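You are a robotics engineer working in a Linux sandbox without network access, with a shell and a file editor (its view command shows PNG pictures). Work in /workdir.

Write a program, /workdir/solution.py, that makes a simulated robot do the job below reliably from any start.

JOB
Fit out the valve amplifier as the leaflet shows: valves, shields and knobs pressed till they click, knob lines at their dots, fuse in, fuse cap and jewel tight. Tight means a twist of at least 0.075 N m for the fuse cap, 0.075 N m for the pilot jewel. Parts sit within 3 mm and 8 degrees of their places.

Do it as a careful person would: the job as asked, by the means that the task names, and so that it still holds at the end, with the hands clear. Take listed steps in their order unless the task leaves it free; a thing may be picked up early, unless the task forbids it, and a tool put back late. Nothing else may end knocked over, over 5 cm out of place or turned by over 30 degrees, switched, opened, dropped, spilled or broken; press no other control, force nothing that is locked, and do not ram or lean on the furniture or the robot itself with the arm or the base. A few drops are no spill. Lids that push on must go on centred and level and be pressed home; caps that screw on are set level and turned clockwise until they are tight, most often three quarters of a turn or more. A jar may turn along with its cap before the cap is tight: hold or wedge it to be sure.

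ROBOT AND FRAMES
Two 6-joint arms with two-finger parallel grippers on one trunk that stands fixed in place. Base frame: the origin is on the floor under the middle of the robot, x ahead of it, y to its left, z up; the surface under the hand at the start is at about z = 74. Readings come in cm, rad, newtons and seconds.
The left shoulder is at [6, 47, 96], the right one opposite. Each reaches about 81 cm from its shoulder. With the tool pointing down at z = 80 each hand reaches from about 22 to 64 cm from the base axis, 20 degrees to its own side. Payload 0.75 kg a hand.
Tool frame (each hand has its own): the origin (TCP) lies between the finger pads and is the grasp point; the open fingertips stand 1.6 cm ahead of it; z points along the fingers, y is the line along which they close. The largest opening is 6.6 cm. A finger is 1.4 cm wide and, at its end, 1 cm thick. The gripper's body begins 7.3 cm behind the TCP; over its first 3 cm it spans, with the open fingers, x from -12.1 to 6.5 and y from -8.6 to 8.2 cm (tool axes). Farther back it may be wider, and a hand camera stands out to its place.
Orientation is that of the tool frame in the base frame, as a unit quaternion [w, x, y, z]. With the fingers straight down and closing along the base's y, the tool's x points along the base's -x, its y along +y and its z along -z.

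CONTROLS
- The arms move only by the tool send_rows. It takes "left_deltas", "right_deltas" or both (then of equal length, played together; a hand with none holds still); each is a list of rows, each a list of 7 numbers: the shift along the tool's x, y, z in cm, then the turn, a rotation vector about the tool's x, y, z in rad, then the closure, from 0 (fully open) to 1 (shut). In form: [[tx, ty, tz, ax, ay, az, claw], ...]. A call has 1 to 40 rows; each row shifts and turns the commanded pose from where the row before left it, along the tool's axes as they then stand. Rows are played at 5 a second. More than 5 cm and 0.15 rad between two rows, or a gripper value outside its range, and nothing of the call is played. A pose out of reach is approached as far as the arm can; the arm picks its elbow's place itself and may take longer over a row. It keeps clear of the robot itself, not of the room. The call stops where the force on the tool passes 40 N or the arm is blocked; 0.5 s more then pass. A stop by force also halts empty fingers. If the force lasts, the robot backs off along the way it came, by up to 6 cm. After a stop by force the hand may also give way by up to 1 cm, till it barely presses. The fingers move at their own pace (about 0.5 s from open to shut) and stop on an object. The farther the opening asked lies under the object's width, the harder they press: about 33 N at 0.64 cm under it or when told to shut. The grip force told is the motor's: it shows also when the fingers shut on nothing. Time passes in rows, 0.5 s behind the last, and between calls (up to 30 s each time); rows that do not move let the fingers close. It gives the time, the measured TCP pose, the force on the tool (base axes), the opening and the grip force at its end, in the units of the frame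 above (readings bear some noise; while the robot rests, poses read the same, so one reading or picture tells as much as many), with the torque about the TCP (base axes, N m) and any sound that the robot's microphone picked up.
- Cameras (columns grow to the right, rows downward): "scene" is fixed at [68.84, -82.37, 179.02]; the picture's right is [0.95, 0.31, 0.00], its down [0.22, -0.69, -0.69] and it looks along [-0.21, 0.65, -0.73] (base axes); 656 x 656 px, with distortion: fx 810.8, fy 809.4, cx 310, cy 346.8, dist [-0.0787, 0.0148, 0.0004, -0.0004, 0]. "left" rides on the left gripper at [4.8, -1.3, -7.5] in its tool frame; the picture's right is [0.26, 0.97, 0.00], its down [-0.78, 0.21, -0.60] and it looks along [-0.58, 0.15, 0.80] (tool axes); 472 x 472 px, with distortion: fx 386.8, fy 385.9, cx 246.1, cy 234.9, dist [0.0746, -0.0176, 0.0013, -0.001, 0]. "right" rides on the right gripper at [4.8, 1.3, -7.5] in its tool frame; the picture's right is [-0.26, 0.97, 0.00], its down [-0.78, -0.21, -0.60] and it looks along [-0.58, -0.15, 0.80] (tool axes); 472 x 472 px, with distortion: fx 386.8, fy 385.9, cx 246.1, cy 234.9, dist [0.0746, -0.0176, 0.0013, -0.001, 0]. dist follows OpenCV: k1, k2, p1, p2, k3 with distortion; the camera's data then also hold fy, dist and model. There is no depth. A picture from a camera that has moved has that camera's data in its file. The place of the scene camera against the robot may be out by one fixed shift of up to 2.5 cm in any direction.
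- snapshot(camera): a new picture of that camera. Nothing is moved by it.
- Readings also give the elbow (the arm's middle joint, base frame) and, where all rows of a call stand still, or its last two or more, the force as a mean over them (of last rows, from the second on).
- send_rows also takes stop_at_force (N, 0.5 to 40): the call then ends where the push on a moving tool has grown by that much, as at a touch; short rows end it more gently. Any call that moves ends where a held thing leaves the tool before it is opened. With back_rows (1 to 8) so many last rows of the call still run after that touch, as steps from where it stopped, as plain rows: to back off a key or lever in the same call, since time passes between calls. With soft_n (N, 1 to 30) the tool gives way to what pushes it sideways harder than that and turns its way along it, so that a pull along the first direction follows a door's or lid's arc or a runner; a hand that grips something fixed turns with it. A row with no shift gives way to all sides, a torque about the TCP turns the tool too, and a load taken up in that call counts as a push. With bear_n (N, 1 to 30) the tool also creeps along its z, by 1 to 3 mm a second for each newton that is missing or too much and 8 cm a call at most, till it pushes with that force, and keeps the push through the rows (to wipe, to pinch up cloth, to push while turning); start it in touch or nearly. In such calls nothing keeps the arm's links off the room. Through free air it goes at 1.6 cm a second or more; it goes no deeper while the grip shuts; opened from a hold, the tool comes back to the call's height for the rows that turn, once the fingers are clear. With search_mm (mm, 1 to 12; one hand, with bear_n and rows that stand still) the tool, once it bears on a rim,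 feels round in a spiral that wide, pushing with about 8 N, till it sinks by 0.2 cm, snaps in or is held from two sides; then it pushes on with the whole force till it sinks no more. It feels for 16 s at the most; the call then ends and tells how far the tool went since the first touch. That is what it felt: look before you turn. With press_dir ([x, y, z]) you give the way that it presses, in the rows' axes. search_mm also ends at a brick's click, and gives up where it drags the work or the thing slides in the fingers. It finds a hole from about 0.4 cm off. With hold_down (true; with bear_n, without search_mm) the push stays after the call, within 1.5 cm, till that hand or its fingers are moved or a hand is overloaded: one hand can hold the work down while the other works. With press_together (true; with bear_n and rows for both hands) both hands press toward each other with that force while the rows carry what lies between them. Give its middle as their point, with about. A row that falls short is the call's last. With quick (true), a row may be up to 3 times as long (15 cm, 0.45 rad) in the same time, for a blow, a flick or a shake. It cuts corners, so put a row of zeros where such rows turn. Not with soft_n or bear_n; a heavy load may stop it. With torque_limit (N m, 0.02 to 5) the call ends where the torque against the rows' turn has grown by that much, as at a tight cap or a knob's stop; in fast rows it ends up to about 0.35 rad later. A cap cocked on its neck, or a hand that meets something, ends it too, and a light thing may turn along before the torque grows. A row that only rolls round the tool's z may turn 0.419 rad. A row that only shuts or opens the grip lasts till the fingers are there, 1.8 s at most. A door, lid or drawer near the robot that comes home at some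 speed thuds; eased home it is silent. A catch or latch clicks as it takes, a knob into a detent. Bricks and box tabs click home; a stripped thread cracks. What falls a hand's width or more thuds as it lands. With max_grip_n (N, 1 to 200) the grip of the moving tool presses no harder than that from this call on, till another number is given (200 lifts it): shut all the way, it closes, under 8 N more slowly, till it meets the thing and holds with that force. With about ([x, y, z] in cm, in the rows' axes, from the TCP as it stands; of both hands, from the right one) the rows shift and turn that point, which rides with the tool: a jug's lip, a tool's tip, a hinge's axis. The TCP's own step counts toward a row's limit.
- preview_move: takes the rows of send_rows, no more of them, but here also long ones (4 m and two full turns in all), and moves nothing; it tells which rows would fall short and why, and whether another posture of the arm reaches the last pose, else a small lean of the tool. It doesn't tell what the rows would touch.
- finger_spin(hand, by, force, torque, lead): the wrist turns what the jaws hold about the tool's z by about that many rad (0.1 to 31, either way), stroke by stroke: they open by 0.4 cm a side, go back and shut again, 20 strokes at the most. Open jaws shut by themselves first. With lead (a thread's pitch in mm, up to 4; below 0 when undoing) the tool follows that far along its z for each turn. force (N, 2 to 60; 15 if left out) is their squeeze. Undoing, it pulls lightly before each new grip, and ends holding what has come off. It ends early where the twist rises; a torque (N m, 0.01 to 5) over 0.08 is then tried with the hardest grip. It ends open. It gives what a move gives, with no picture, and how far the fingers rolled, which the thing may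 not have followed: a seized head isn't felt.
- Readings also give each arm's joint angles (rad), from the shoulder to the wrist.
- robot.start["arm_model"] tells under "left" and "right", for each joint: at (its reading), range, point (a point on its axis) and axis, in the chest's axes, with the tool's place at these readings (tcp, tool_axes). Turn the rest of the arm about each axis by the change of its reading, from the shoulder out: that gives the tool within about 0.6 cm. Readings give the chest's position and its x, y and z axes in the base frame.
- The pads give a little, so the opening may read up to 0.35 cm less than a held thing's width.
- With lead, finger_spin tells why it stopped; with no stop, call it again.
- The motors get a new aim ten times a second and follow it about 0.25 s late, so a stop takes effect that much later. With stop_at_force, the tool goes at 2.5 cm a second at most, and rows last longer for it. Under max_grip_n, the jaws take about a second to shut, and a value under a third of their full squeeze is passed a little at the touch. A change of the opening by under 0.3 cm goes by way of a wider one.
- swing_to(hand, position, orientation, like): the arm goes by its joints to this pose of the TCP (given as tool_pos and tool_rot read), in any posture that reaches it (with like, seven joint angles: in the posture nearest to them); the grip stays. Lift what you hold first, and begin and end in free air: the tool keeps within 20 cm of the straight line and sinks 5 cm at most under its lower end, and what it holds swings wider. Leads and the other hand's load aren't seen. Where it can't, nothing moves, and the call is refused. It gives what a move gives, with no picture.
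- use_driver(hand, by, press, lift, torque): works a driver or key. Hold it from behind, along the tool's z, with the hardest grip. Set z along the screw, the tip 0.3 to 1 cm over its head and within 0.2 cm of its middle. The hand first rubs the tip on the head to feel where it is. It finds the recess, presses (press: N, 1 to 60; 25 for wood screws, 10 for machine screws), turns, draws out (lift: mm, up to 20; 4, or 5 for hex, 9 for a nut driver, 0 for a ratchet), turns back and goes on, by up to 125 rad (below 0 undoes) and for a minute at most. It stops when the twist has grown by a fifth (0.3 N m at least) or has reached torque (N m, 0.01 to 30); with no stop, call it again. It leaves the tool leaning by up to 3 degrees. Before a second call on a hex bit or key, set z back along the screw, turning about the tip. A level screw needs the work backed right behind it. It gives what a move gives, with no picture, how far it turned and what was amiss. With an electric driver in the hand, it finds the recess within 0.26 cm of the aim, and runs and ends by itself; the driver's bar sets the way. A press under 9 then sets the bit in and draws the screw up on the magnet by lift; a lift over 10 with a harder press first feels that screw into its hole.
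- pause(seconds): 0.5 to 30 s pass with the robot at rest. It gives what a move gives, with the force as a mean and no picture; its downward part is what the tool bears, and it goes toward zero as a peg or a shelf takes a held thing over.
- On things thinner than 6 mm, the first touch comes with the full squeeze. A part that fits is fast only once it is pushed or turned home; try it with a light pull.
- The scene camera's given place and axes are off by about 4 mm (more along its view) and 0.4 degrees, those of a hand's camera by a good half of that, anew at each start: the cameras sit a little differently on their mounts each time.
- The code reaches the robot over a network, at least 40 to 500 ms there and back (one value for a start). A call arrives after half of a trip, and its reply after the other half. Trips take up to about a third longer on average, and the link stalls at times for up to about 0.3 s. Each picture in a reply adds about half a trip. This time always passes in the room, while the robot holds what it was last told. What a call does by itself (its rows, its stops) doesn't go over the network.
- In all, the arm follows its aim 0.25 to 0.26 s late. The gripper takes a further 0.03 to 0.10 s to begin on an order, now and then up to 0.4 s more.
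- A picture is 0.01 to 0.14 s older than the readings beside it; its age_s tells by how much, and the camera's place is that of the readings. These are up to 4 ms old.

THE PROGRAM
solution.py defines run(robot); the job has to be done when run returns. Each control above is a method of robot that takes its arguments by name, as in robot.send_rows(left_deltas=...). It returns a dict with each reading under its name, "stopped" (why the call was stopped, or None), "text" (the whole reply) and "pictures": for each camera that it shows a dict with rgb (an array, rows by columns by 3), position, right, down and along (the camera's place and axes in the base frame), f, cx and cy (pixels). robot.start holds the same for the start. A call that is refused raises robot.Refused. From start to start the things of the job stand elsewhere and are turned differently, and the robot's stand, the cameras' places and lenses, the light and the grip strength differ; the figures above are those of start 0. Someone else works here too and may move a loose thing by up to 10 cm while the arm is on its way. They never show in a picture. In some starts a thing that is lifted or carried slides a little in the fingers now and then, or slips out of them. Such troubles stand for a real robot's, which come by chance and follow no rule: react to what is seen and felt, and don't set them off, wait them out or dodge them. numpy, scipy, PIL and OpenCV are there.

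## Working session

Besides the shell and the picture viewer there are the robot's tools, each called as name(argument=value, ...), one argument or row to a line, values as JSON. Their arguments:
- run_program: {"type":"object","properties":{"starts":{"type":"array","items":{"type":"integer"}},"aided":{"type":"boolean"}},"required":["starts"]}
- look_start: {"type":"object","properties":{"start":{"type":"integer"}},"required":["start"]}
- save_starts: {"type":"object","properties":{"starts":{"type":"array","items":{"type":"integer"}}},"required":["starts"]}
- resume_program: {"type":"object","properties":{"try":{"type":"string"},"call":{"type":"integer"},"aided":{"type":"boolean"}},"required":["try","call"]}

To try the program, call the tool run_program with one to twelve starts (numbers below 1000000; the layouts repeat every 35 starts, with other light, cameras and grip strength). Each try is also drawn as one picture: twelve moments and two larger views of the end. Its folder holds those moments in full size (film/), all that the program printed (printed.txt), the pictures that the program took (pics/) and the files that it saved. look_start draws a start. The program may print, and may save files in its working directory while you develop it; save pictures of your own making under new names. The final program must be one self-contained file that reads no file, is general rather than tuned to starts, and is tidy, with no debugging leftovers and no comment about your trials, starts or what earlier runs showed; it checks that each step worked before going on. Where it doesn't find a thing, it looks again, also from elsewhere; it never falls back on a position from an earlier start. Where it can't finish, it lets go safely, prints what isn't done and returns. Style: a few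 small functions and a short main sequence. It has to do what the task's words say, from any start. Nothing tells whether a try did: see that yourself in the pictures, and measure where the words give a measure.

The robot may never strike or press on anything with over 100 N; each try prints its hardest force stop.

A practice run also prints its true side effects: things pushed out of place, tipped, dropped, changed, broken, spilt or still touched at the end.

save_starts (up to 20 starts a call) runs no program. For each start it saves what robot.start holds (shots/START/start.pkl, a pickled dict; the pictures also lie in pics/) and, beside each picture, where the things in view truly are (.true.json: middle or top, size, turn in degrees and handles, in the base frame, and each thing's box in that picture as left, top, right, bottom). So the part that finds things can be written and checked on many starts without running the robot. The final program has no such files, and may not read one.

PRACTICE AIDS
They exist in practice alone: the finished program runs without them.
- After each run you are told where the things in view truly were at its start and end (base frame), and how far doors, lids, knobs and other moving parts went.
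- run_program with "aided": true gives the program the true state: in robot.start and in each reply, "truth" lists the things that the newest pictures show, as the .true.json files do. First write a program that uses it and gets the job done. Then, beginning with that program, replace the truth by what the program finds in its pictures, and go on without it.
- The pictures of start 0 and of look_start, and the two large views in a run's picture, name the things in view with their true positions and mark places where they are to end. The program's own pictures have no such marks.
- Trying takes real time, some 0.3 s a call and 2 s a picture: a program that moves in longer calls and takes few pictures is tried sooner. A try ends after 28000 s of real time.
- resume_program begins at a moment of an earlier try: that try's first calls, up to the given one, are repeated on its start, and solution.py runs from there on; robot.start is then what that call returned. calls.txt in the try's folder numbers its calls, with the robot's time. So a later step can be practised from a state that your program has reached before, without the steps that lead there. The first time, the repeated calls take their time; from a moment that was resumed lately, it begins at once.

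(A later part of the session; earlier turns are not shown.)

View /workdir/v/z.png

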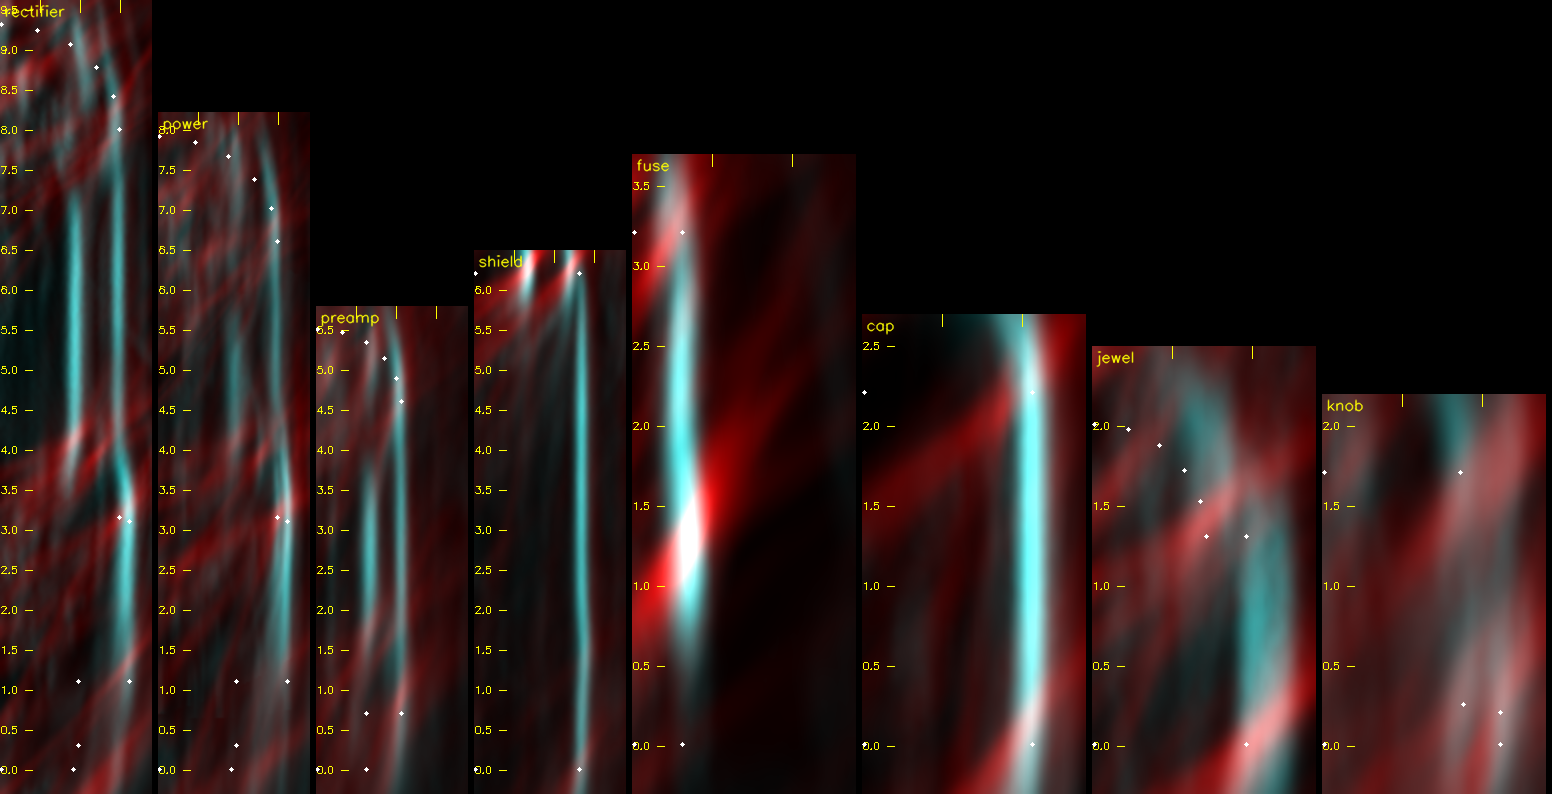

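View /workdir/v/y.png

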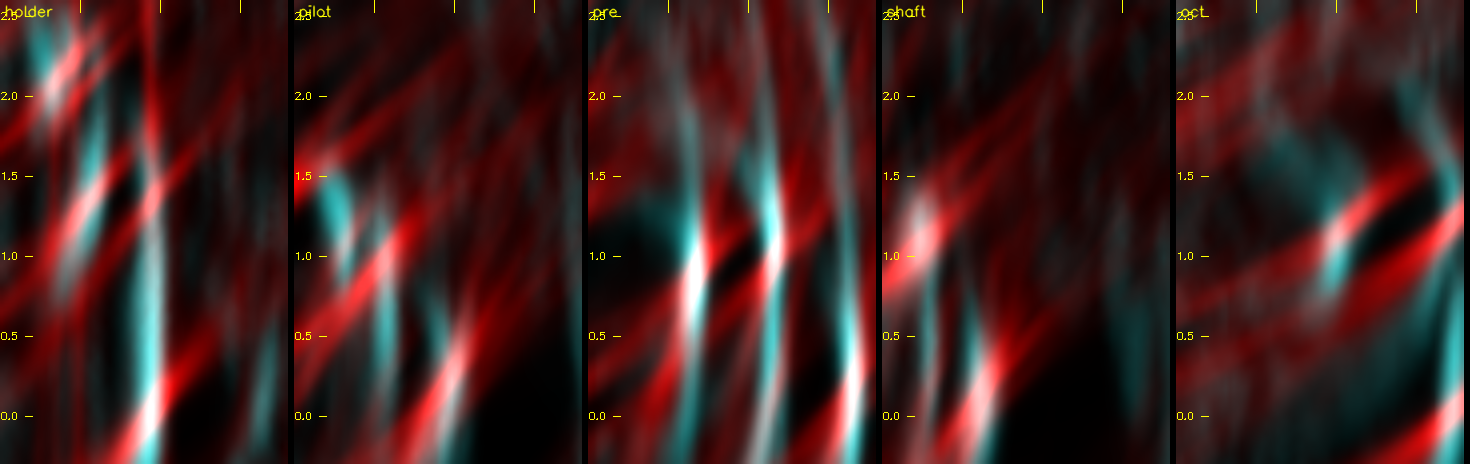

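```bash
cd /workdir && cat mk.sh && wc -l src/*.py && cat src/a_geom.py src/b_rig.py
```

```text
cat src/[a-y]_*.py x_dev.py $1 > solution.py
  129 src/a_geom.py
  197 src/b_rig.py
   89 src/c_arm.py
   87 src/d_shape.py
   86 src/e_world.py
  102 src/f_move.py
   59 src/g_see.py
  749 total
"""Fit out the valve amplifier. Lengths are in cm, angles in rad, poses are 4 x 4 matrices."""
from copy import copy
from functools import cached_property

import cv2
import numpy as np
from scipy.ndimage import gaussian_filter1d, map_coordinates, maximum_filter, maximum_filter1d
from scipy.spatial.transform import Rotation

DEG = np.pi / 180
UP = np.array([0.0, 0.0, 1.0])


# ---------------------------------------------------------------- geometry

def shift(x=0.0, y=0.0, z=0.0):
    T = np.tile(np.eye(4), np.broadcast(x, y, z).shape + (1, 1))
    T[..., 0, 3], T[..., 1, 3], T[..., 2, 3] = x, y, z
    return T


def turn(axis, angle):
    i, j = {'x': (1, 2), 'y': (2, 0), 'z': (0, 1)}[axis]
    T = np.tile(np.eye(4), np.shape(angle) + (1, 1))
    T[..., i, i] = T[..., j, j] = np.cos(angle)
    T[..., j, i], T[..., i, j] = np.sin(angle), -np.sin(angle)
    return T


def step(v):
    """The pose that shifts by v[:3] and turns by the rotation vector v[3:]."""
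    T = shift(*v[:3])
    T[:3, :3] = cv2.Rodrigues(np.array(v[3:], float))[0]
    return T


def gap(A, B):
    """The step, in A's axes, that leads from A to B."""
    D = inv(A) @ B
    return np.r_[D[:3, 3], Rotation.from_matrix(D[:3, :3]).as_rotvec()]


def place(T, points):
    return np.asarray(points, float) @ np.swapaxes(T[..., :3, :3], -1, -2) + T[..., None, :3, 3]


def grid(*axes):
    return np.stack(np.meshgrid(*axes, indexing='ij'), -1).reshape(-1, len(axes))


def unit(v):
    return v / norm(v)


def wrap(angle):
    return (angle + np.pi) % (2 * np.pi) - np.pi


inv, norm = np.linalg.inv, np.linalg.norm


# ---------------------------------------------------------------- kinematics

SIDE = {'left': -1, 'right': 1}
UPPER_ARM, FOREARM, HAND, ELBOW_SET = 30.587, 30.0, 19.975, 0.196
JOINT_MIN = np.array([-3.05, -1.815, 0.035, -3.05, -1.83, -3.05])
JOINT_MAX = np.array([3.05, 1.222, 3.107, 3.05, 2.2, 3.05])


def shoulder(hand):
    return np.array([6.0, -47.0 * SIDE[hand], 96.0])


def forward(hand, q):
    s, q = SIDE[hand], np.moveaxis(q, -1, 0)
    return (shift(*shoulder(hand)) @ turn('z', s * q[0]) @ turn('y', q[1] + ELBOW_SET) @ shift(z=UPPER_ARM)
            @ turn('y', q[2] - ELBOW_SET) @ shift(z=FOREARM) @ turn('z', s * q[3]) @ turn('y', q[4])
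            @ turn('z', s * q[5]) @ shift(z=HAND))


def inverse(hand, T):
    """Joint angles for tool poses; an arm that falls short comes out stretched straight."""
    s, wrist = SIDE[hand], T[..., :3, 3] - HAND * T[..., :3, 2] - shoulder(hand)
    far, waist = norm(wrist, axis=-1), np.arctan2(wrist[..., 1], wrist[..., 0])
    bend = np.arccos(np.clip((far ** 2 - UPPER_ARM ** 2 - FOREARM ** 2) / (2 * UPPER_ARM * FOREARM), -1, 1))
    lean = np.arccos(wrist[..., 2] / far) - np.arctan2(FOREARM * np.sin(bend), UPPER_ARM + FOREARM * np.cos(bend))
    M = turn('y', -lean - bend) @ turn('z', -waist) @ T
    return np.stack([s * waist, lean - ELBOW_SET, bend + ELBOW_SET, s * np.arctan2(M[..., 1, 2], M[..., 0, 2]),
                     np.arccos(np.clip(M[..., 2, 2], -1, 1)), s * np.arctan2(M[..., 2, 1], -M[..., 2, 0])], -1)


def read_pose(reply, hand):
    T = shift(*reply[hand + '_tool_pos'])
    T[:3, :3] = Rotation.from_quat(np.roll(reply[hand + '_tool_rot'], -1)).as_matrix()
    return T


def camera_pose(picture):
    T = shift(*picture['position'])
    T[:3, :3] = Rotation.from_matrix(np.c_[picture['right'], picture['down'], picture['along']]).as_matrix()
    return T


# ---------------------------------------------------------------- the gripper's body

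PAD = shift(0.37, 0, 1.0)
FINGER = np.array([[-7.5, -2.5, 3.0, 0.6, 2.7], [-5.0, -2.4, 2.9, 0.6, 2.7], [-3.0, -1.7, 2.3, 0.35, 2.4],
                   [0.0, -0.8, 1.4, 0.0, 0.9], [1.68, -0.1, 0.93, 0.0, 0.15]])  # z, x from, x to, y from, y to
BLOCKS = [([-2.5, -8.6, -10.3], [2.8, 8.6, -7.3]), ([3.2, -3.0, -9.8], [6.5, 3.0, -6.5]),
          ([-12.1, -2.6, -14.0], [-4.0, 2.6, -9.5]), ([-3.5, -3.8, -23.0], [3.5, 3.8, -11.0])]
BODY = np.concatenate([grid(*(np.linspace(a, b, 2 + int((b - a) / 2.2)) for a, b in zip(*block))) for block in BLOCKS])


def finger_section(z):
    return [np.interp(z, FINGER[:, 0], FINGER[:, i]) for i in range(1, 5)]


def hand_points(opening):
    """Points that outline the gripper, and the room that each of them needs."""
    z, across, out, side = grid([1.68, 1.0, 0.2, -0.8, -2, -3.2, -4.5, -6], [0, 0.5, 1], [0, 1], [-1, 1]).T
    x0, x1, y0, y1 = finger_section(z)
    points = np.r_[np.c_[x0 + across * (x1 - x0), side * (opening / 2 + y0 + out * (y1 - y0)), z], BODY]
    return points, np.interp(points[:, 2], [-8, -3, 1.68], [0.9, 0.35, 0.1])


def in_fingers(points, opening, margin):
    x, y, z = np.moveaxis(points, -1, 0)
    (x0, x1, y0, y1), y = finger_section(z), abs(y) - opening / 2
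    return (z < 1.68 + margin) & (x > x0 - margin) & (x < x1 + margin) & (y > y0 - margin / 3) & (y < y1 + margin)


# ---------------------------------------------------------------- cameras and calibration

TABLE, PLATE = 74.0, 79.7
LABELS = [('PILOT', -11.21, -7.89, 2.36), ('GAIN', -6.21, -7.89, 1.98), ('BASS', -1.69, -7.89, 2.21),
          ('MIDDLE', 2.81, -7.89, 3.18), ('TREBLE', 7.29, -7.89, 3.36), ('VOLUME', 11.77, -7.89, 3.46),
          ('FUSE', -11.0, -2.19, 2.11), ('PRE 1', -4.21, -2.09, 2.38), ('PRE 2', 2.84, -2.09, 2.33),
          ('PRE 3', 9.86, -2.09, 2.33), ('RECT', -4.2, 3.13, 2.19), ('POWER', 0.78, 3.13, 3.01),
          ('POWER', 5.58, 3.13, 3.01)] + [('.', -6.2 + 4.5 * i, -3.95, 0.54) for i in range(5)]


class View:
    """A picture, freed of its lens distortion, together with the best known pose of its camera."""
    WAYS = 12

    def __init__(self, picture, pose):
        self.pose, self.size = pose, len(picture['rgb'])
        self.lens = np.array([[picture['f'], 0, picture['cx']], [0, picture['fy'], picture['cy']], [0, 0, 1]])
        u, v = cv2.initUndistortRectifyMap(self.lens, np.array(picture['dist'], float), None, self.lens,
                                           (self.size, self.size), cv2.CV_32FC1)
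        self.rgb = cv2.remap(picture['rgb'], u, v, cv2.INTER_CUBIC, borderMode=cv2.BORDER_REPLICATE)
        self.valid = np.pad(((np.minimum(u, v) > 2) & (np.maximum(u, v) < self.size - 3))[1:-1, 1:-1], 1)

    def moved(self, pose):
        twin = copy(self)
        twin.pose = pose
        return twin

    def pixels(self, points, pose=None):
        pose = self.pose if pose is None else pose
        h = (points - pose[:3, 3]) @ pose[:3, :3] @ self.lens.T
        return h[..., :2] / np.maximum(h[..., 2:], 0.1)

    def flat(self, image, frame, half_x, half_y, scale):
        """The image as it lies on the xy plane of a frame, with scale pixels to the cm."""
        nx, ny = round(half_x * scale), round(half_y * scale)
        warp = self.lens @ (inv(self.pose) @ frame)[:3, [0, 1, 3]] @ [[1, 0, -nx], [0, 1, -ny], [0, 0, scale]]
        return cv2.warpPerspective(image, warp, (2 * nx + 1, 2 * ny + 1), flags=cv2.WARP_INVERSE_MAP | 1)

    def shows(self, points):
        """Which points lie in the picture and are not behind the camera's own fingers."""
        u, v = np.clip(self.pixels(points), 0, self.size - 1).astype(int).T
        local, eye = place(self.eye @ inv(self.pose), points), self.eye[:3, 3]
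        far = norm(local - eye, axis=1)[:, None]
        probes = eye + (local - eye) / far * np.minimum(np.linspace(2, 12, 26)[:, None, None], far - 0.1)
        return self.valid[v, u] & ~in_fingers(probes, self.opening, 0.2).any(0)

    @cached_property
    def edges(self):
        """For each direction, how far a pixel stands out as a sharp edge (0 to 255)."""
        image, (x, y) = np.sqrt(self.rgb.astype(np.float32) + 20), np.meshgrid(*[np.arange(-5, 6)] * 2)
        maps = []
        for angle in np.arange(self.WAYS) * np.pi / self.WAYS:
            across, along = x * np.cos(angle) + y * np.sin(angle), y * np.cos(angle) - x * np.sin(angle)
            kernel = across * np.exp(-across ** 2 / 1.5 - along ** 2 / 10)
            slope = cv2.filter2D(image, -1, kernel / (kernel * across).sum())
            slope = np.sqrt(cv2.transform(slope * slope, np.ones((1, 3))))
            maps.append(np.clip(slope / (cv2.GaussianBlur(slope, (0, 0), 3.0) + 0.04) - 0.9, 0, 1.7) * 150)
        return np.array(maps, np.uint8)

    def across(self, points, ways):
        """Pixels of edge points, the edges' normals in the picture and the numbers of their directions."""
        uv = self.pixels(points)
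        normal = (self.pixels(points + 0.02 * ways) - uv)[:, ::-1] * [1, -1]
        normal /= norm(normal, axis=1)[:, None] + 1e-12
        return uv, normal, np.rint(np.arctan2(normal[:, 1], normal[:, 0]) / np.pi * self.WAYS).astype(int) % self.WAYS


def lettering(text, width, scale):
    """A label of the chassis as a flat picture."""
    ink = np.zeros((120, 600), np.uint8)
    if text == '.':
        cv2.circle(ink, (60, 60), 50, 255, -1)
    cv2.putText(ink, text, (20, 80), cv2.FONT_HERSHEY_SIMPLEX, 2.0, 255, 8)
    x, y, w, h = cv2.boundingRect(ink)
    ink = cv2.resize(ink[y:y + h, x:x + w][::-1], (round(width * 100), 54 if text == '.' else 60))
    ink = cv2.GaussianBlur(np.pad(ink, 60).astype(np.float32), (0, 0), 50 / scale + 2)
    size = [2 * round(half * scale) + 1 for half in (width / 2 + 0.2, 0.5)]
    warp = np.c_[np.eye(2) * 100 / scale, (np.array(ink.shape[::-1]) - 1) / 2 - (np.array(size) - 1) * 50 / scale]
    return cv2.warpAffine(ink, warp, size, flags=cv2.WARP_INVERSE_MAP | cv2.INTER_LINEAR)


def best_match(image, pattern):
    """Score and offset from the middle, in pixels, of the best match of a pattern."""
    grain = np.random.default_rng(0).normal(0, 0.004, image.shape).astype(np.float32)
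    score = np.pad(cv2.matchTemplate(image + grain, pattern, cv2.TM_CCOEFF_NORMED), 1, constant_values=-1)
    j, i = np.unravel_index(score.argmax(), score.shape)
    fine = [(a - c) / (2 * (a - 2 * b + c) - 1e-9) for a, b, c in (score[j, i - 1:i + 2], score[j - 1:j + 2, i])]
    return score[j, i], np.array([i, j]) + fine - (np.array(score.shape[::-1]) - 1) / 2


def find_board(view, image, pattern, height, scale, around):
    """Score and pose (x, y, yaw) of a flat pattern anywhere within 36 cm of a point."""
    found = []
    for yaw in np.arange(-180, 180, 3) * DEG:
        frame = shift(*around[:2], height) @ turn('z', yaw)
        score, offset = best_match(view.flat(image, frame, 36, 36, scale), pattern)
        found.append((score, np.r_[place(frame, [np.r_[offset / scale, 0]])[0, :2], yaw]))
    return max(found, key=lambda f: f[0])


def redness(rgb):
    red, green, _ = cv2.split(np.float32(rgb))
    return np.clip((red - green) / (red + green + 12), 0.05, 0.3) - 0.1


def plate_pattern(scale):
    x, y = np.meshgrid(np.arange(-15.5, 15.51, 1 / scale), np.arange(-10.5, 10.51, 1 / scale))
    red = ((abs(x) < 14) & (abs(y) < 9) & ~((y > 2.5) & (abs(x) > 7.8))).astype(np.float32)
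    for _, lx, ly, width in LABELS:
        red[(abs(x - lx) < width / 2) & (abs(y - ly) < 0.35)] = 0.2
    for sx, sy in [(0.8, 5.8), (5.6, 5.8), (-4.2, 0.2), (2.8, 0.2), (9.8, 0.2), (-11, -0.4)]:
        red[np.hypot(x - sx, y - sy) < 1.7] = 0
    return cv2.GaussianBlur(red, (0, 0), 1)


def find_labels(view, chassis, reach):
    """Places on the chassis and pixels of the labels seen within reach of where they are expected."""
    red, green, _ = cv2.split(np.float32(view.rgb))
    white, scale, found = np.minimum((green + 6) / (red + 12), 1), 10 if reach > 0.6 else 25, []
    for text, x, y, width in LABELS:
        frame = chassis @ shift(x, y)
        ends = view.pixels(place(frame, [[-width / 2, 0, 0], [width / 2, 0, 0]]))
        if ends.min() < 10 or ends.max() > view.size - 11 or (text == '.' and reach > 0.6):
            continue
        patch = view.flat(white, frame, width / 2 + 0.2 + reach, 0.5 + reach, scale)
        score, offset = best_match(patch, lettering(text, width, scale))
        if score > (0.85 if text == '.' else 0.62) and abs(offset).max() < reach * scale - 1:
            found.append([x, y, 0, *view.pixels(place(frame, [np.r_[offset / scale, 0]]))[0], score])
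    return np.array(found).reshape(-1, 6)


def solve(residual, x, spread, rounds=6):
    """Robust Gauss-Newton fit about a prior x with covariance spread: result, covariance, residuals."""
    prior, stiff, x = x, inv(spread), x.copy()
    for k in range(rounds):
        r = residual(x)
        J = np.array([residual(x + d) - r for d in np.eye(len(x)) * 1e-4]).T / 1e-4
        weight = 1 / (1 + (r / max(2.0, 2 * np.median(abs(r)))) ** 2)
        H = J.T * weight @ J + stiff
        x -= np.linalg.solve(H, J.T @ (weight * r) + stiff @ (x - prior))
    return x, inv(H), residual(x)


class Rig:
    """Kalman estimate of each arm's joint offsets and camera mount, and of the chassis pose."""
    ARM = np.r_[0.02, 0.03, 0.03, 0.04, 0.06, 0.04, [0.2] * 3, [0.006] * 3]
    SHOT = np.r_[[0.03] * 3, [0.0015] * 3]

    def __init__(self, start):
        self.mount = {h: inv(read_pose(start, h)) @ camera_pose(start['pictures'][h]) for h in SIDE}
        self.x, self.spread = np.zeros(27), np.diag(np.r_[self.ARM, self.ARM, 3, 3, 0.2] ** 2)

    def offsets(self, hand, x=None):
        return (self.x if x is None else x)[12 * (hand == 'right'):][:12]

    def chassis(self, x=None):
        x = self.x if x is None else x
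        return shift(*x[24:26], PLATE) @ turn('z', x[26])

    def tool(self, hand, q, x=None):
        return forward(hand, q + self.offsets(hand, x)[:6])

    def eye(self, hand, x=None):
        """The camera's pose in the tool frame."""
        return self.mount[hand] @ step(self.offsets(hand, x)[6:])

    def view(self, hand, picture, opening):
        q = inverse(hand, camera_pose(picture) @ inv(self.mount[hand]))
        view = View(picture, self.tool(hand, q) @ self.eye(hand))
        view.hand, view.q, view.eye, view.opening, view.labels = hand, q, self.eye(hand), opening, 0
        return view

    def learn(self, view, reaches=(0.4,)):
        """Refine the estimate and the view's pose by the labels in it; tells how many were found."""
        n, guess = len(self.x), self.chassis()
        spread = np.diag(np.r_[np.zeros(n), self.SHOT ** 2])
        spread[:n, :n] = self.spread

        def camera(x):
            return self.tool(view.hand, view.q, x) @ self.eye(view.hand, x) @ step(x[n:])

        seen = view
        for reach in reaches:
            found = find_labels(seen, guess, reach)
            if len(found) < (4 if reach > 0.6 else 2):
                return 0
            x, after, misses = solve(lambda x: (view.pixels(place(self.chassis(x), found[:, :3]), camera(x))
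                                                - found[:, 3:5]).ravel() / 0.3, np.r_[self.x, np.zeros(6)], spread)
            seen, guess = view.moved(camera(x)), self.chassis(x)
        good = int((norm(misses.reshape(-1, 2), axis=1) < 4).sum())
        view.shot=x[n:]/self.SHOT  #DBG
        if good < max(2, 0.6 * len(found)):
            return 0
        self.x, self.spread, view.pose, view.labels = x[:n], after[:n, :n], seen.pose, good
        return good
```

```bash
cd /workdir && cat src/c_arm.py src/d_shape.py src/e_world.py
```

```text
# ---------------------------------------------------------------- arms

class Arm:
    """One arm, steered by its joints, with the lag that friction causes in each of them made up for."""
    LAG = np.array([[-4, -32, -12, -7, -11, -6], [4, 8, 8, 7, 3, 6]]) / 1000  # falling and rising joint angle
    LAG_PLAY = np.array([5, 22, 14, 6, 9, 5]) / 1000

    def __init__(self, robot, rig, hand):
        self.robot, self.rig, self.hand = robot, rig, hand
        self.claw, self.lag, self.heard, self.part, self.hold = 0.0, self.LAG.copy(), '', None, None
        self.note(robot.start)
        self.aim = self.q

    def note(self, reply):
        self.reply, self.q = reply, inverse(self.hand, read_pose(reply, self.hand))
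        self.opening = reply[self.hand + '_opening']
        self.heard += str(reply.get('heard', ''))

    @property
    def pose(self):
        return self.rig.tool(self.hand, self.q)

    def joints(self, pose):
        return inverse(self.hand, pose) - self.rig.offsets(self.hand)[:6]

    def send(self, aims, rest=1, **options):
        """Play joint aims, one a row; False if the robot stopped short."""
        poses = forward(self.hand, np.array([self.aim] + list(aims)))
        rows = [[*map(float, gap(a, b)), self.claw] for a, b in zip(poses, poses[1:])]
        rows += [[0.0] * 6 + [self.claw]] * rest
        for i in range(0, len(rows), 40):
            self.note(self.robot.send_rows(**{self.hand + '_deltas': rows[i:i + 40]}, **options))
            if self.reply['stopped']:
                self.aim = self.q
                return False
        self.aim = aims[-1] if len(aims) else self.aim
        return True

    def rows(self, start, goal, pace):
        poses = forward(self.hand, np.linspace(start, goal, 5))
        size = np.array([gap(a, b) for a, b in zip(poses, poses[1:])]) * 4
        count = 1 + int(max(norm(size[:, :3], axis=1).max() / pace, norm(size[:, 3:], axis=1).max() / 0.13))
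        return list(np.linspace(start, goal, count + 1)[1:])

    def follow(self, path, pace=3.0, learn=True, **options):
        """Go through joint postures at pace cm a row; the slack of a joint that reverses is taken up first."""
        aims, at, aim = [], self.q, self.aim
        for q in path:
            moving, way = abs(q - at) > 6e-4, (q > at).astype(int)
            lag = np.where(moving, self.lag[way, range(6)], aim - at)
            if abs(at + lag - aim).max() > 0.012:
                aims += self.rows(aim, aim + 0.85 * (at + lag - aim), 3.0)
            aims += self.rows(aims[-1] if aims else aim, q + lag, pace)
            at, aim = q, q + lag
        before, done = self.q, self.send(aims, **options)
        if done and learn:
            for j in np.flatnonzero(moving & ((self.q - before) * (2 * way - 1) > 0.002)):
                usual, play = self.LAG[way[j], j], self.LAG_PLAY[j]
                self.lag[way[j], j] += 0.6 * (np.clip(self.aim[j] - self.q[j], usual - play, usual + play)
                                              - self.lag[way[j], j])
        return done

    def line(self, pose, pace=1.2, **options):
        """Move the tool straight to a pose."""
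        start, way = self.pose, gap(self.pose, pose)
        count = 1 + int(norm(way[:3]) / 1.5 + norm(way[3:]) / 0.15)
        return self.follow([self.joints(start @ step(way * (i + 1) / count)) for i in range(count)], pace, **options)

    def settle(self, pose, tolerance=0.1, tries=4, **options):
        for _ in range(tries):
            if not self.line(pose, **options):
                return False
            if norm(gap(self.pose @ PAD, pose @ PAD)[:3]) < tolerance:
                break
        return True

    def open(self, width):
        self.claw = float(np.clip(1 - width / 6.6, 0, 1))
        self.send([], 2)

    def look(self, reaches=(0.4,)):
        picture = self.robot.snapshot(camera=self.hand)['pictures'][self.hand]
        view = self.rig.view(self.hand, picture, self.opening)
        if reaches:
            self.rig.learn(view, reaches)
        note_picture(self, picture, view)  #DBG
        return view


# ---------------------------------------------------------------- round shapes and their edges in a picture

def dome(radius, start, top):
    return [(radius * np.cos(a), start + (top - start) * np.sin(a)) for a in np.arange(0, 90, 18) * DEG] + [(0, top)]


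class Shape:
    """A body of revolution, given by (radius, height) corners from its foot to its top; rings are marks on it."""

    def __init__(self, profile, rings=()):
        self.profile = corner = np.array(profile, float)
        self.radius, self.height = corner.max(0)
        along = np.diff(corner, axis=0)
        length = norm(along, axis=1)
        along /= length[:, None]
        normal, spacing = along[:, ::-1] * [1, -1], min(0.4, 0.12 + self.height / 20)
        self.sides = np.array([[*(corner[i] + along[i] * length[i] * (k + 0.5) / n), *normal[i]]
                               for i in range(len(along)) if normal[i, 0] > 0.2
                               for n in [max(1, round(length[i] / spacing))] for k in range(n)])
        rims = [(*corner[i + 1], *normal[i], *normal[i + 1]) for i in range(len(along) - 1)]
        rims += [(*ring, *ring[2:]) for ring in rings]
        self.rims = np.array([[*rim, 2 * np.pi * (k + 0.5) / n, i >= len(along) - 1] for i, rim in enumerate(rims)
                              for n in [round(2 * np.pi * rim[0] / spacing) + 3] for k in range(n)])
        self.levels = np.linspace(0, self.height, 80)
        self.girth = np.array([max(np.interp(h, b[:, 1], b[:, 0]) for b in (corner[i:i + 2] for i in range(len(along)))
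                                   if b[0, 1] <= h <= b[1, 1]) for h in self.levels])

    def radius_at(self, height):
        return np.interp(height, self.levels, self.girth, -1, -1)

    def edges(self, pose, eye):
        """Points and directions of the edges that the shape at this pose shows to an eye."""
        ex, ey, up = place(inv(pose), [eye])[0]
        out = max(np.hypot(ex, ey), 1e-6)
        r, h, nr, nh = self.sides.T
        cos = (r - nh * (up - h) / nr) / out
        r, h, nr, nh, cos = (np.tile(v[abs(cos) < 0.95], 2) for v in (r, h, nr, nh, cos))
        sin = np.sqrt(1 - cos ** 2) * np.repeat([1, -1], len(cos) // 2)
        points, ways = np.c_[r * cos, r * sin, h], np.c_[-nh * cos, -nh * sin, nr]
        r, h, ar, ah, br, bh, angle, mark = self.rims.T
        cos, sin = np.cos(angle), np.sin(angle)
        below, above = (a * (out * cos - r) + b * (up - h) > 0 for a, b in ((ar, ah), (br, bh)))
        sharp, convex = (ar * br + ah * bh < 0.8) | (mark > 0), ar * bh - ah * br > 0
        seen = (below & above & sharp) | ((below != above) & convex)
        points = np.r_[points, np.c_[r * cos, r * sin, h][seen]]
        ways = np.r_[ways, np.c_[-sin, cos, 0 * r][seen]]
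        rays = [out, 0, up] - points
        probes = points + rays / norm(rays, axis=1)[:, None] * np.geomspace(0.15, 6, 10)[:, None, None]
        seen = (np.hypot(probes[..., 0], probes[..., 1]) > self.radius_at(probes[..., 2]) - 0.04).all(0)
        frame = pose @ turn('z', np.arctan2(ey, ex))
        return place(frame, points[seen]), ways[seen] @ frame[:3, :3].T


def big_valve(top):
    return Shape([(0, 0), (0.9, 0), (0.97, 0.3), (0.97, 1.1), (1.6, 1.1), (1.6, 3.1), (1.48, 3.15),
                  *dome(1.48, top - 1.3, top)])


SHAPES = {
    'rectifier': big_valve(9.3),
    'power': big_valve(7.9),
    'preamp': Shape([(0, 0), (0.62, 0), (0.62, 0.7), (1.05, 0.7), *dome(1.05, 4.6, 5.5)]),
    'shield': Shape([(0, 0), (1.3, 0), (1.3, 6.2), (0, 6.2)], [(0.7, 6.2, 0, 1)]),
    'fuse': Shape([(0, 0), (0.3, 0), (0.3, 3.2), (0, 3.2)]),
    'cap': Shape([(0, 0), (1.05, 0), (1.05, 2.2), (0, 2.2)]),
    'jewel': Shape([(0, 0), (0.95, 0), (0.95, 1.3), *dome(0.7, 1.3, 2.0)]),
    'knob': Shape([(0, 0), (1.1, 0), (1.1, 0.2), (0.87, 0.25), (0.85, 1.7), (0, 1.7)]),
}


class Board:
    """A flat rectangle whose four sides show as edges."""

    def __init__(self, frame, half_x, half_y):
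        corners = place(frame, np.array([[-1, -1, 0], [1, -1, 0], [1, 1, 0], [-1, 1, 0], [-1, -1, 0]]) * [half_x, half_y, 0])
        self.points = np.concatenate([np.linspace(a, b, 25)[1:-1] for a, b in zip(corners, corners[1:])])
        self.ways = np.repeat(np.diff(corners, axis=0), 23, axis=0) / half_x

    def edges(self, pose, eye):
        return place(pose, self.points), self.ways @ pose[:3, :3].T


RACK_TOP, RACK_HALF = 75.6, (8.5, 14.4)
LEAFLET_FACE = turn('x', 61 * DEG) @ shift(21, 15.2)
RACK, LEAFLET = Board(shift(), *RACK_HALF), Board(LEAFLET_FACE, 21, 15.2)


# ---------------------------------------------------------------- what stands where

# Seats on the chassis in the leaflet's order: kind, x, y, height of the rim and of the seated part's foot.
SEATS = ([('rectifier', -4.2, 5.8, 1.22, 0.0), ('power', 0.8, 5.8, 1.22, 0.0), ('power', 5.6, 5.8, 1.22, 0.0)]
         + [('preamp', x, 0.2, 0.97, 0.2) for x in (-4.2, 2.8, 9.8)]
         + [('shield', x, 0.2, 0.97, 0.12) for x in (-4.2, 2.8, 9.8)]
         + [('fuse', -11.0, -0.4, 2.15, 0.0), ('cap', -11.0, -0.4, 2.15, 1.2), ('jewel', -11.2, -5.8, 1.3, 0.5)]
         + [('knob', -6.2 + 4.5 * i, -5.8, 1.1, 0.1) for i in range(5)])
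SOCKET_RADIUS = {'rectifier': 1.6, 'power': 1.6, 'preamp': 1.15, 'fuse': 0.65, 'jewel': 0.7, 'knob': 0.3}


class Part:
    def __init__(self, kind, pose):
        self.kind, self.shape, self.pose, self.seated = kind, SHAPES[kind], pose, False

    @property
    def middle(self):
        return (self.pose @ shift(z=self.shape.height / 2))[:3, 3]


def box(frame, low, high, rounded=False):
    return inv(frame @ shift(*np.add(low, high) / 2)), np.subtract(high, low) / 2, rounded


def cylinder(frame, radius, height):
    return box(frame, [-radius, -radius, 0], [radius, radius, height], True)


def clearance(solids, points, reach=3.0):
    """Distance of points from the nearest solid, negative inside, and at most reach."""
    flat = np.float32(points).reshape(-1, 3)
    least = np.full(len(flat), reach, np.float32)
    if len(flat):
        low, high, flat = flat.min(0), flat.max(0), np.ascontiguousarray(flat.T)
        for into, half, rounded in solids:
            if (abs(into[:3] @ [*(low + high) / 2, 1]) < abs(into[:3, :3]) @ (high - low) / 2 + half + reach).all():
                x, y, z = np.float32(into[:3, :3]) @ flat + np.float32(into[:3, 3:])
                a, b, c = np.float32(half)
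                side = np.sqrt(x * x + y * y) - a if rounded else np.maximum(abs(x) - a, abs(y) - b)
                least = np.minimum(least, np.maximum(side, abs(z) - c))
    return least.reshape(np.shape(points)[:-1])


class World:
    """The robot's arms and all that has been seen on the bench."""

    def __init__(self, robot):
        self.rig = Rig(robot.start)
        self.arms = {hand: Arm(robot, self.rig, hand) for hand in SIDE}
        self.robot, self.parts, self.rack, self.leaflet = robot, [], None, None
        self.rig.x[24:] = 60, -15, -45 * DEG

    def seat(self, seat, rim=True):
        return self.rig.chassis() @ shift(seat[1], seat[2], seat[3 if rim else 4])

    def furniture(self):
        """The chassis, the leaflet and the wall; what is not yet found gets generous room."""
        chassis = self.rig.chassis()
        solids = [box(shift(), [-30, -70, 80], [19, 70, 87]), box(chassis, [-14, -9, -6], [14, 9, 0]),
                  box(chassis, [-13.3, 2.3, 0], [-7.3, 9, 5.8]), box(chassis, [8.3, 3.3, 0], [13.5, 8.7, 4.6])]
        if self.leaflet is None:
            solids.append(box(chassis @ shift(0, 11, -6) @ turn('x', 61 * DEG), [-22, 0, -20], [40, 33, 0]))
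        else:
            solids.append(box(self.leaflet @ LEAFLET_FACE, [-21, -15.2, -4], [21, 15.2, 0]))
        rack = chassis @ shift(-26, -3, -4.1) @ turn('z', -6 * DEG) if self.rack is None else self.rack
        return solids + [box(rack, [-70, 27.3, 10], [70, 40, 15.5]), box(rack, [-70, 32.5, -2], [70, 60, 90])]

    def solids(self, skip=None):
        solids = self.furniture()
        if self.rack is not None:
            solids.append(box(self.rack, [-RACK_HALF[0], -RACK_HALF[1], -2], [*RACK_HALF, 0]))
        solids += [cylinder(self.rig.chassis() @ shift(x, y), SOCKET_RADIUS[kind], rim)
                   for kind, x, y, rim, _ in SEATS if kind in SOCKET_RADIUS]
        return solids + [cylinder(p.pose, p.shape.radius, p.shape.height) for p in self.parts if p is not skip]

    def slack(self, arm, poses, opening, skip=None, floor=TABLE, load=None):
        """The room to spare about the hand, and about the points of its load, at each of these tool poses."""
        points, need = hand_points(opening)
        if load is not None:
            points, need = np.r_[points, load], np.r_[need, np.zeros(len(load))]
        other = next(a for a in self.arms.values() if a is not arm)
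        solids = self.solids(skip) + [box(other.pose, [-13, -10, -26], [8, 10, 3])]
        points = place(poses, points)
        return (np.minimum(clearance(solids, points), points[..., 2] - floor) - need).min(-1)
```

```bash
cd /workdir && cat src/f_move.py src/g_see.py
```

```text
# ---------------------------------------------------------------- getting about

SAFE_HEIGHT = 85.0  # no loose part stands taller


class Trouble(Exception):
    """A step did not work out."""


def strain(q):
    """How awkward postures are; infinite where the arm can't take them."""
    bend, margin = q[..., 2] - ELBOW_SET, np.minimum(q - JOINT_MIN, JOINT_MAX - q).min(-1)
    cost = 0.3 * q[..., 3] ** 2 + 0.04 * q[..., 5] ** 2 + 4 * np.maximum(0.6 - bend, 0) + 3 * np.maximum(0.45 - q[..., 4], 0)
    return np.where((bend > 0.3) & (margin > 0.12) & (q[..., 4] > 0.14) & (abs(q[..., 3]) < 1.9), cost, np.inf)


def raised(arm, pose, height):
    """The pose lifted, and drawn toward the shoulder as far as the arm's length demands."""
    pose = shift(z=height) @ pose
    wrist = pose[:3, 3] - HAND * pose[:3, 2] - shoulder(arm.hand)
    return shift(*wrist * min(0.0, 60.0 / norm(wrist) - 1)) @ pose


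def load_points(arm):
    if arm.part is None:
        return None
    shape = arm.part.shape
    angle, height = grid(np.arange(6) * np.pi / 3, np.linspace(0, shape.height, 4)).T
    return place(arm.hold, np.c_[shape.radius * np.cos(angle), shape.radius * np.sin(angle), height])


def find_path(world, arm, goal):
    """Postures that lead up from where the hand is, across over everything, and down to the goal."""
    start, load, home = arm.pose, load_points(arm), arm.joints(home_pose(arm.hand))
    opening = max(arm.opening, 6.6 * (1 - arm.claw))

    def room(path):
        steps = np.concatenate([np.linspace(a, b, 2 + int(abs(b - a).max() / 0.05)) for a, b in zip(path, path[1:])])
        return world.slack(arm, arm.rig.tool(arm.hand, steps), opening, arm.part, SAFE_HEIGHT, load).min()

    def column(pose, extra):
        heights = np.arange(0, 24, 1.5)
        poses = np.array([raised(arm, pose, h) for h in heights])
        free = world.slack(arm, poses, opening, arm.part, SAFE_HEIGHT, load) > 0.8
        return list(arm.joints(poses[:free.argmax() + 1 + extra]))

    options = []
    for via, extra in grid([0, 1], [0, 2, 4, 7]):
        up, down = column(start, extra), column(goal, extra)[::-1]
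        across = [up[-1]] + [np.r_[home[:4], home[4], (up[-1][5] + down[0][5]) / 2]] * via + [down[0]]
        options.append((min(room(across), 0.7), -len(options), up[1:] + across[1:], down[1:]))
        if options[-1][0] >= 0.7:
            break
    spare, _, there, down = max(options)
    if spare < -0.3:
        raise Trouble('no free way')
    return there, down


def travel(world, arm, goal):
    for other in world.arms.values():
        if other is not arm and norm(other.pose[:3, 3] - home_pose(other.hand)[:3, 3]) > 4:
            go(world, other, home_pose(other.hand))
    go(world, arm, goal)


def go(world, arm, goal):
    there, down = find_path(world, arm, goal)
    if not arm.follow(there, 3.0 if arm.part else 4.0) or (down and not arm.follow(down, 1.5)):
        raise Trouble('the arm was stopped on its way')


def home_pose(hand):
    return shift(25, -36 * SIDE[hand], 107) @ turn('z', 30 * DEG * SIDE[hand]) @ turn('y', np.pi)


def look_at(world, target, distance, earlier=(), hands=SIDE, reaches=(0.4,), twist=0.0):
    """Take a picture of a point, from a direction (with twist: a wrist posture) unlike those of earlier views."""
    slant, bearing, roll = (grid([5, 18, 30, 42, 54], np.arange(0, 360, 30), np.arange(0, 360, 20)) * DEG).T
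    cameras = (shift(*target) @ turn('z', bearing) @ turn('y', slant) @ shift(z=distance) @ turn('x', np.pi)
               @ turn('z', roll) @ turn('x', -10 * DEG))
    base, options = 3 * (slant - 27 * DEG) ** 2, []
    for view in earlier:
        near = norm(cameras[:, :3, 3] - target - distance * unit(view.pose[:3, 3] - target), axis=1) / distance
        base = base + 3 * np.exp(-(near / 0.45) ** 2)
    for hand in hands:
        arm, poses = world.arms[hand], cameras @ inv(world.rig.eye(hand))
        q = arm.joints(poses)
        cost = base + 0.5 * strain(q) + 0.1 * abs(q - arm.q).sum(-1)
        for view in earlier:
            cost = cost + twist * (view.hand == hand) * np.exp(-((q - view.q)[:, 3:] ** 2).sum(-1))
        best = np.argsort(cost)[:150]
        free = world.slack(arm, poses[best], 6.6, None, SAFE_HEIGHT) > 1.0
        options += [(cost[i], i, arm.hand, poses[i]) for i in best[free] if cost[i] < np.inf][:1]
    if not options:
        return None
    *_, hand, pose = min(options, key=lambda option: option[0])
    world.arms[hand].claw = 0.0
    travel(world, world.arms[hand], pose)
    return world.arms[hand].look(reaches)


# ---------------------------------------------------------------- finding shapes in pictures

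def in_sight(view, points, solids):
    """Which points the view shows, with neither fingers nor solids in front of them."""
    rays = view.pose[:3, 3] - points
    probes = points + rays / norm(rays, axis=1)[:, None] * np.arange(0.8, 16, 1.2)[:, None, None]
    return view.shows(points) & (clearance(solids, probes, 0.1) > -0.15).all(0)


def fit(shape, pose, views, frame, spread, solids=(), rounds=3):
    """Move a shape about a frame, within spread (cm, rad), till its edges meet those seen; gives pose and score."""
    spread, rng, moved = np.array(spread, float), np.random.default_rng(0), np.zeros(6)
    for k in range(rounds):
        now, width = frame @ step(moved) @ inv(frame) @ pose, spread * 0.45 ** k
        slopes, profiles, offsets = [], [], np.arange(-60, 61) * 0.5 * (2 if k == 0 else 1)
        for view in views:
            points, ways = shape.edges(now, view.pose[:3, 3])
            seen = in_sight(view, points, solids)
            points, (uv, normal, way) = points[seen], view.across(points[seen], ways[seen])
            nudges = [place(frame @ step(moved + d) @ inv(step(moved)) @ inv(frame), points) for d in np.eye(6) * 1e-3]
            slopes.append(((view.pixels(np.array(nudges)) - uv) * normal).sum(-1).T * 1e3)
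            u, v = np.moveaxis(uv[:, None] + offsets[:, None] * normal[:, None], -1, 0)
            profiles.append(map_coordinates(view.edges, [way[:, None] + 0 * u, v, u], np.float32, order=1) / 255)
        slopes, profiles = np.concatenate(slopes) / (offsets[1] - offsets[0]), np.concatenate(profiles)
        if len(profiles) < 12:
            return pose, 0.0
        best, rows = np.zeros(6), np.arange(len(profiles))
        for scale in (1.0, 0.5, 0.25):
            blur = max(0.6, 0.12 * scale * np.median(norm(slopes * width, axis=1)))
            smooth = gaussian_filter1d(profiles, blur)
            tries = best + np.r_[np.zeros((1, 6)), rng.normal(size=(250, 6))] * width * scale
            scores = smooth[rows, np.clip(np.rint(tries @ slopes.T).astype(int) + 60, 0, 120)].mean(1)
            ranks = np.argsort(scores * np.exp(-0.01 * (((moved + tries) / (spread + 1e-9)) ** 2).sum(1)))
            best = tries[ranks[-1]] if scale > 0.25 else tries[ranks[-4:]].mean(0)
        moved += best
    score = profiles[rows, np.clip(np.rint(slopes @ best).astype(int) + 60, 0, 120)].sum() / (len(rows) + 10)
    return frame @ step(moved) @ inv(frame) @ pose, float(score)


def find_chassis(world):
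    """Find the chassis, then calibrate each arm and its camera on the labels."""
    rig, views = world.rig, []
    for spot in [(58, -15), (56, -6), (58, -26), (64, -15), (48, -15)]:
        view = look_at(world, np.array([*spot, PLATE]), 34, views, ['right'], ())
        if view is not None:
            views.append(view)
            rig.x[24:] = find_board(view, redness(view.rgb), plate_pattern(3), PLATE, 3, spot)[1]
            if rig.learn(view, (2.5, 1.0, 0.4)):
                break
            rig.x[24:] = 60, -15, -45 * DEG
    else:
        raise Trouble('the chassis was not found')
    for hand, x, distance in [('right', 3, 24), ('right', -4, 20), ('right', 5, 20), ('right', -6, 26), ('right', 0, 22),
                              ('left', -5, 30), ('left', -7, 26), ('left', -6, 30), ('left', -8, 24)]:
        target = (rig.chassis() @ shift(x, -3))[:3, 3]
        views += filter(None, [look_at(world, target, distance, views[-4:], [hand], (2.5, 1.0, 0.4), 3.0)])
    return views
```

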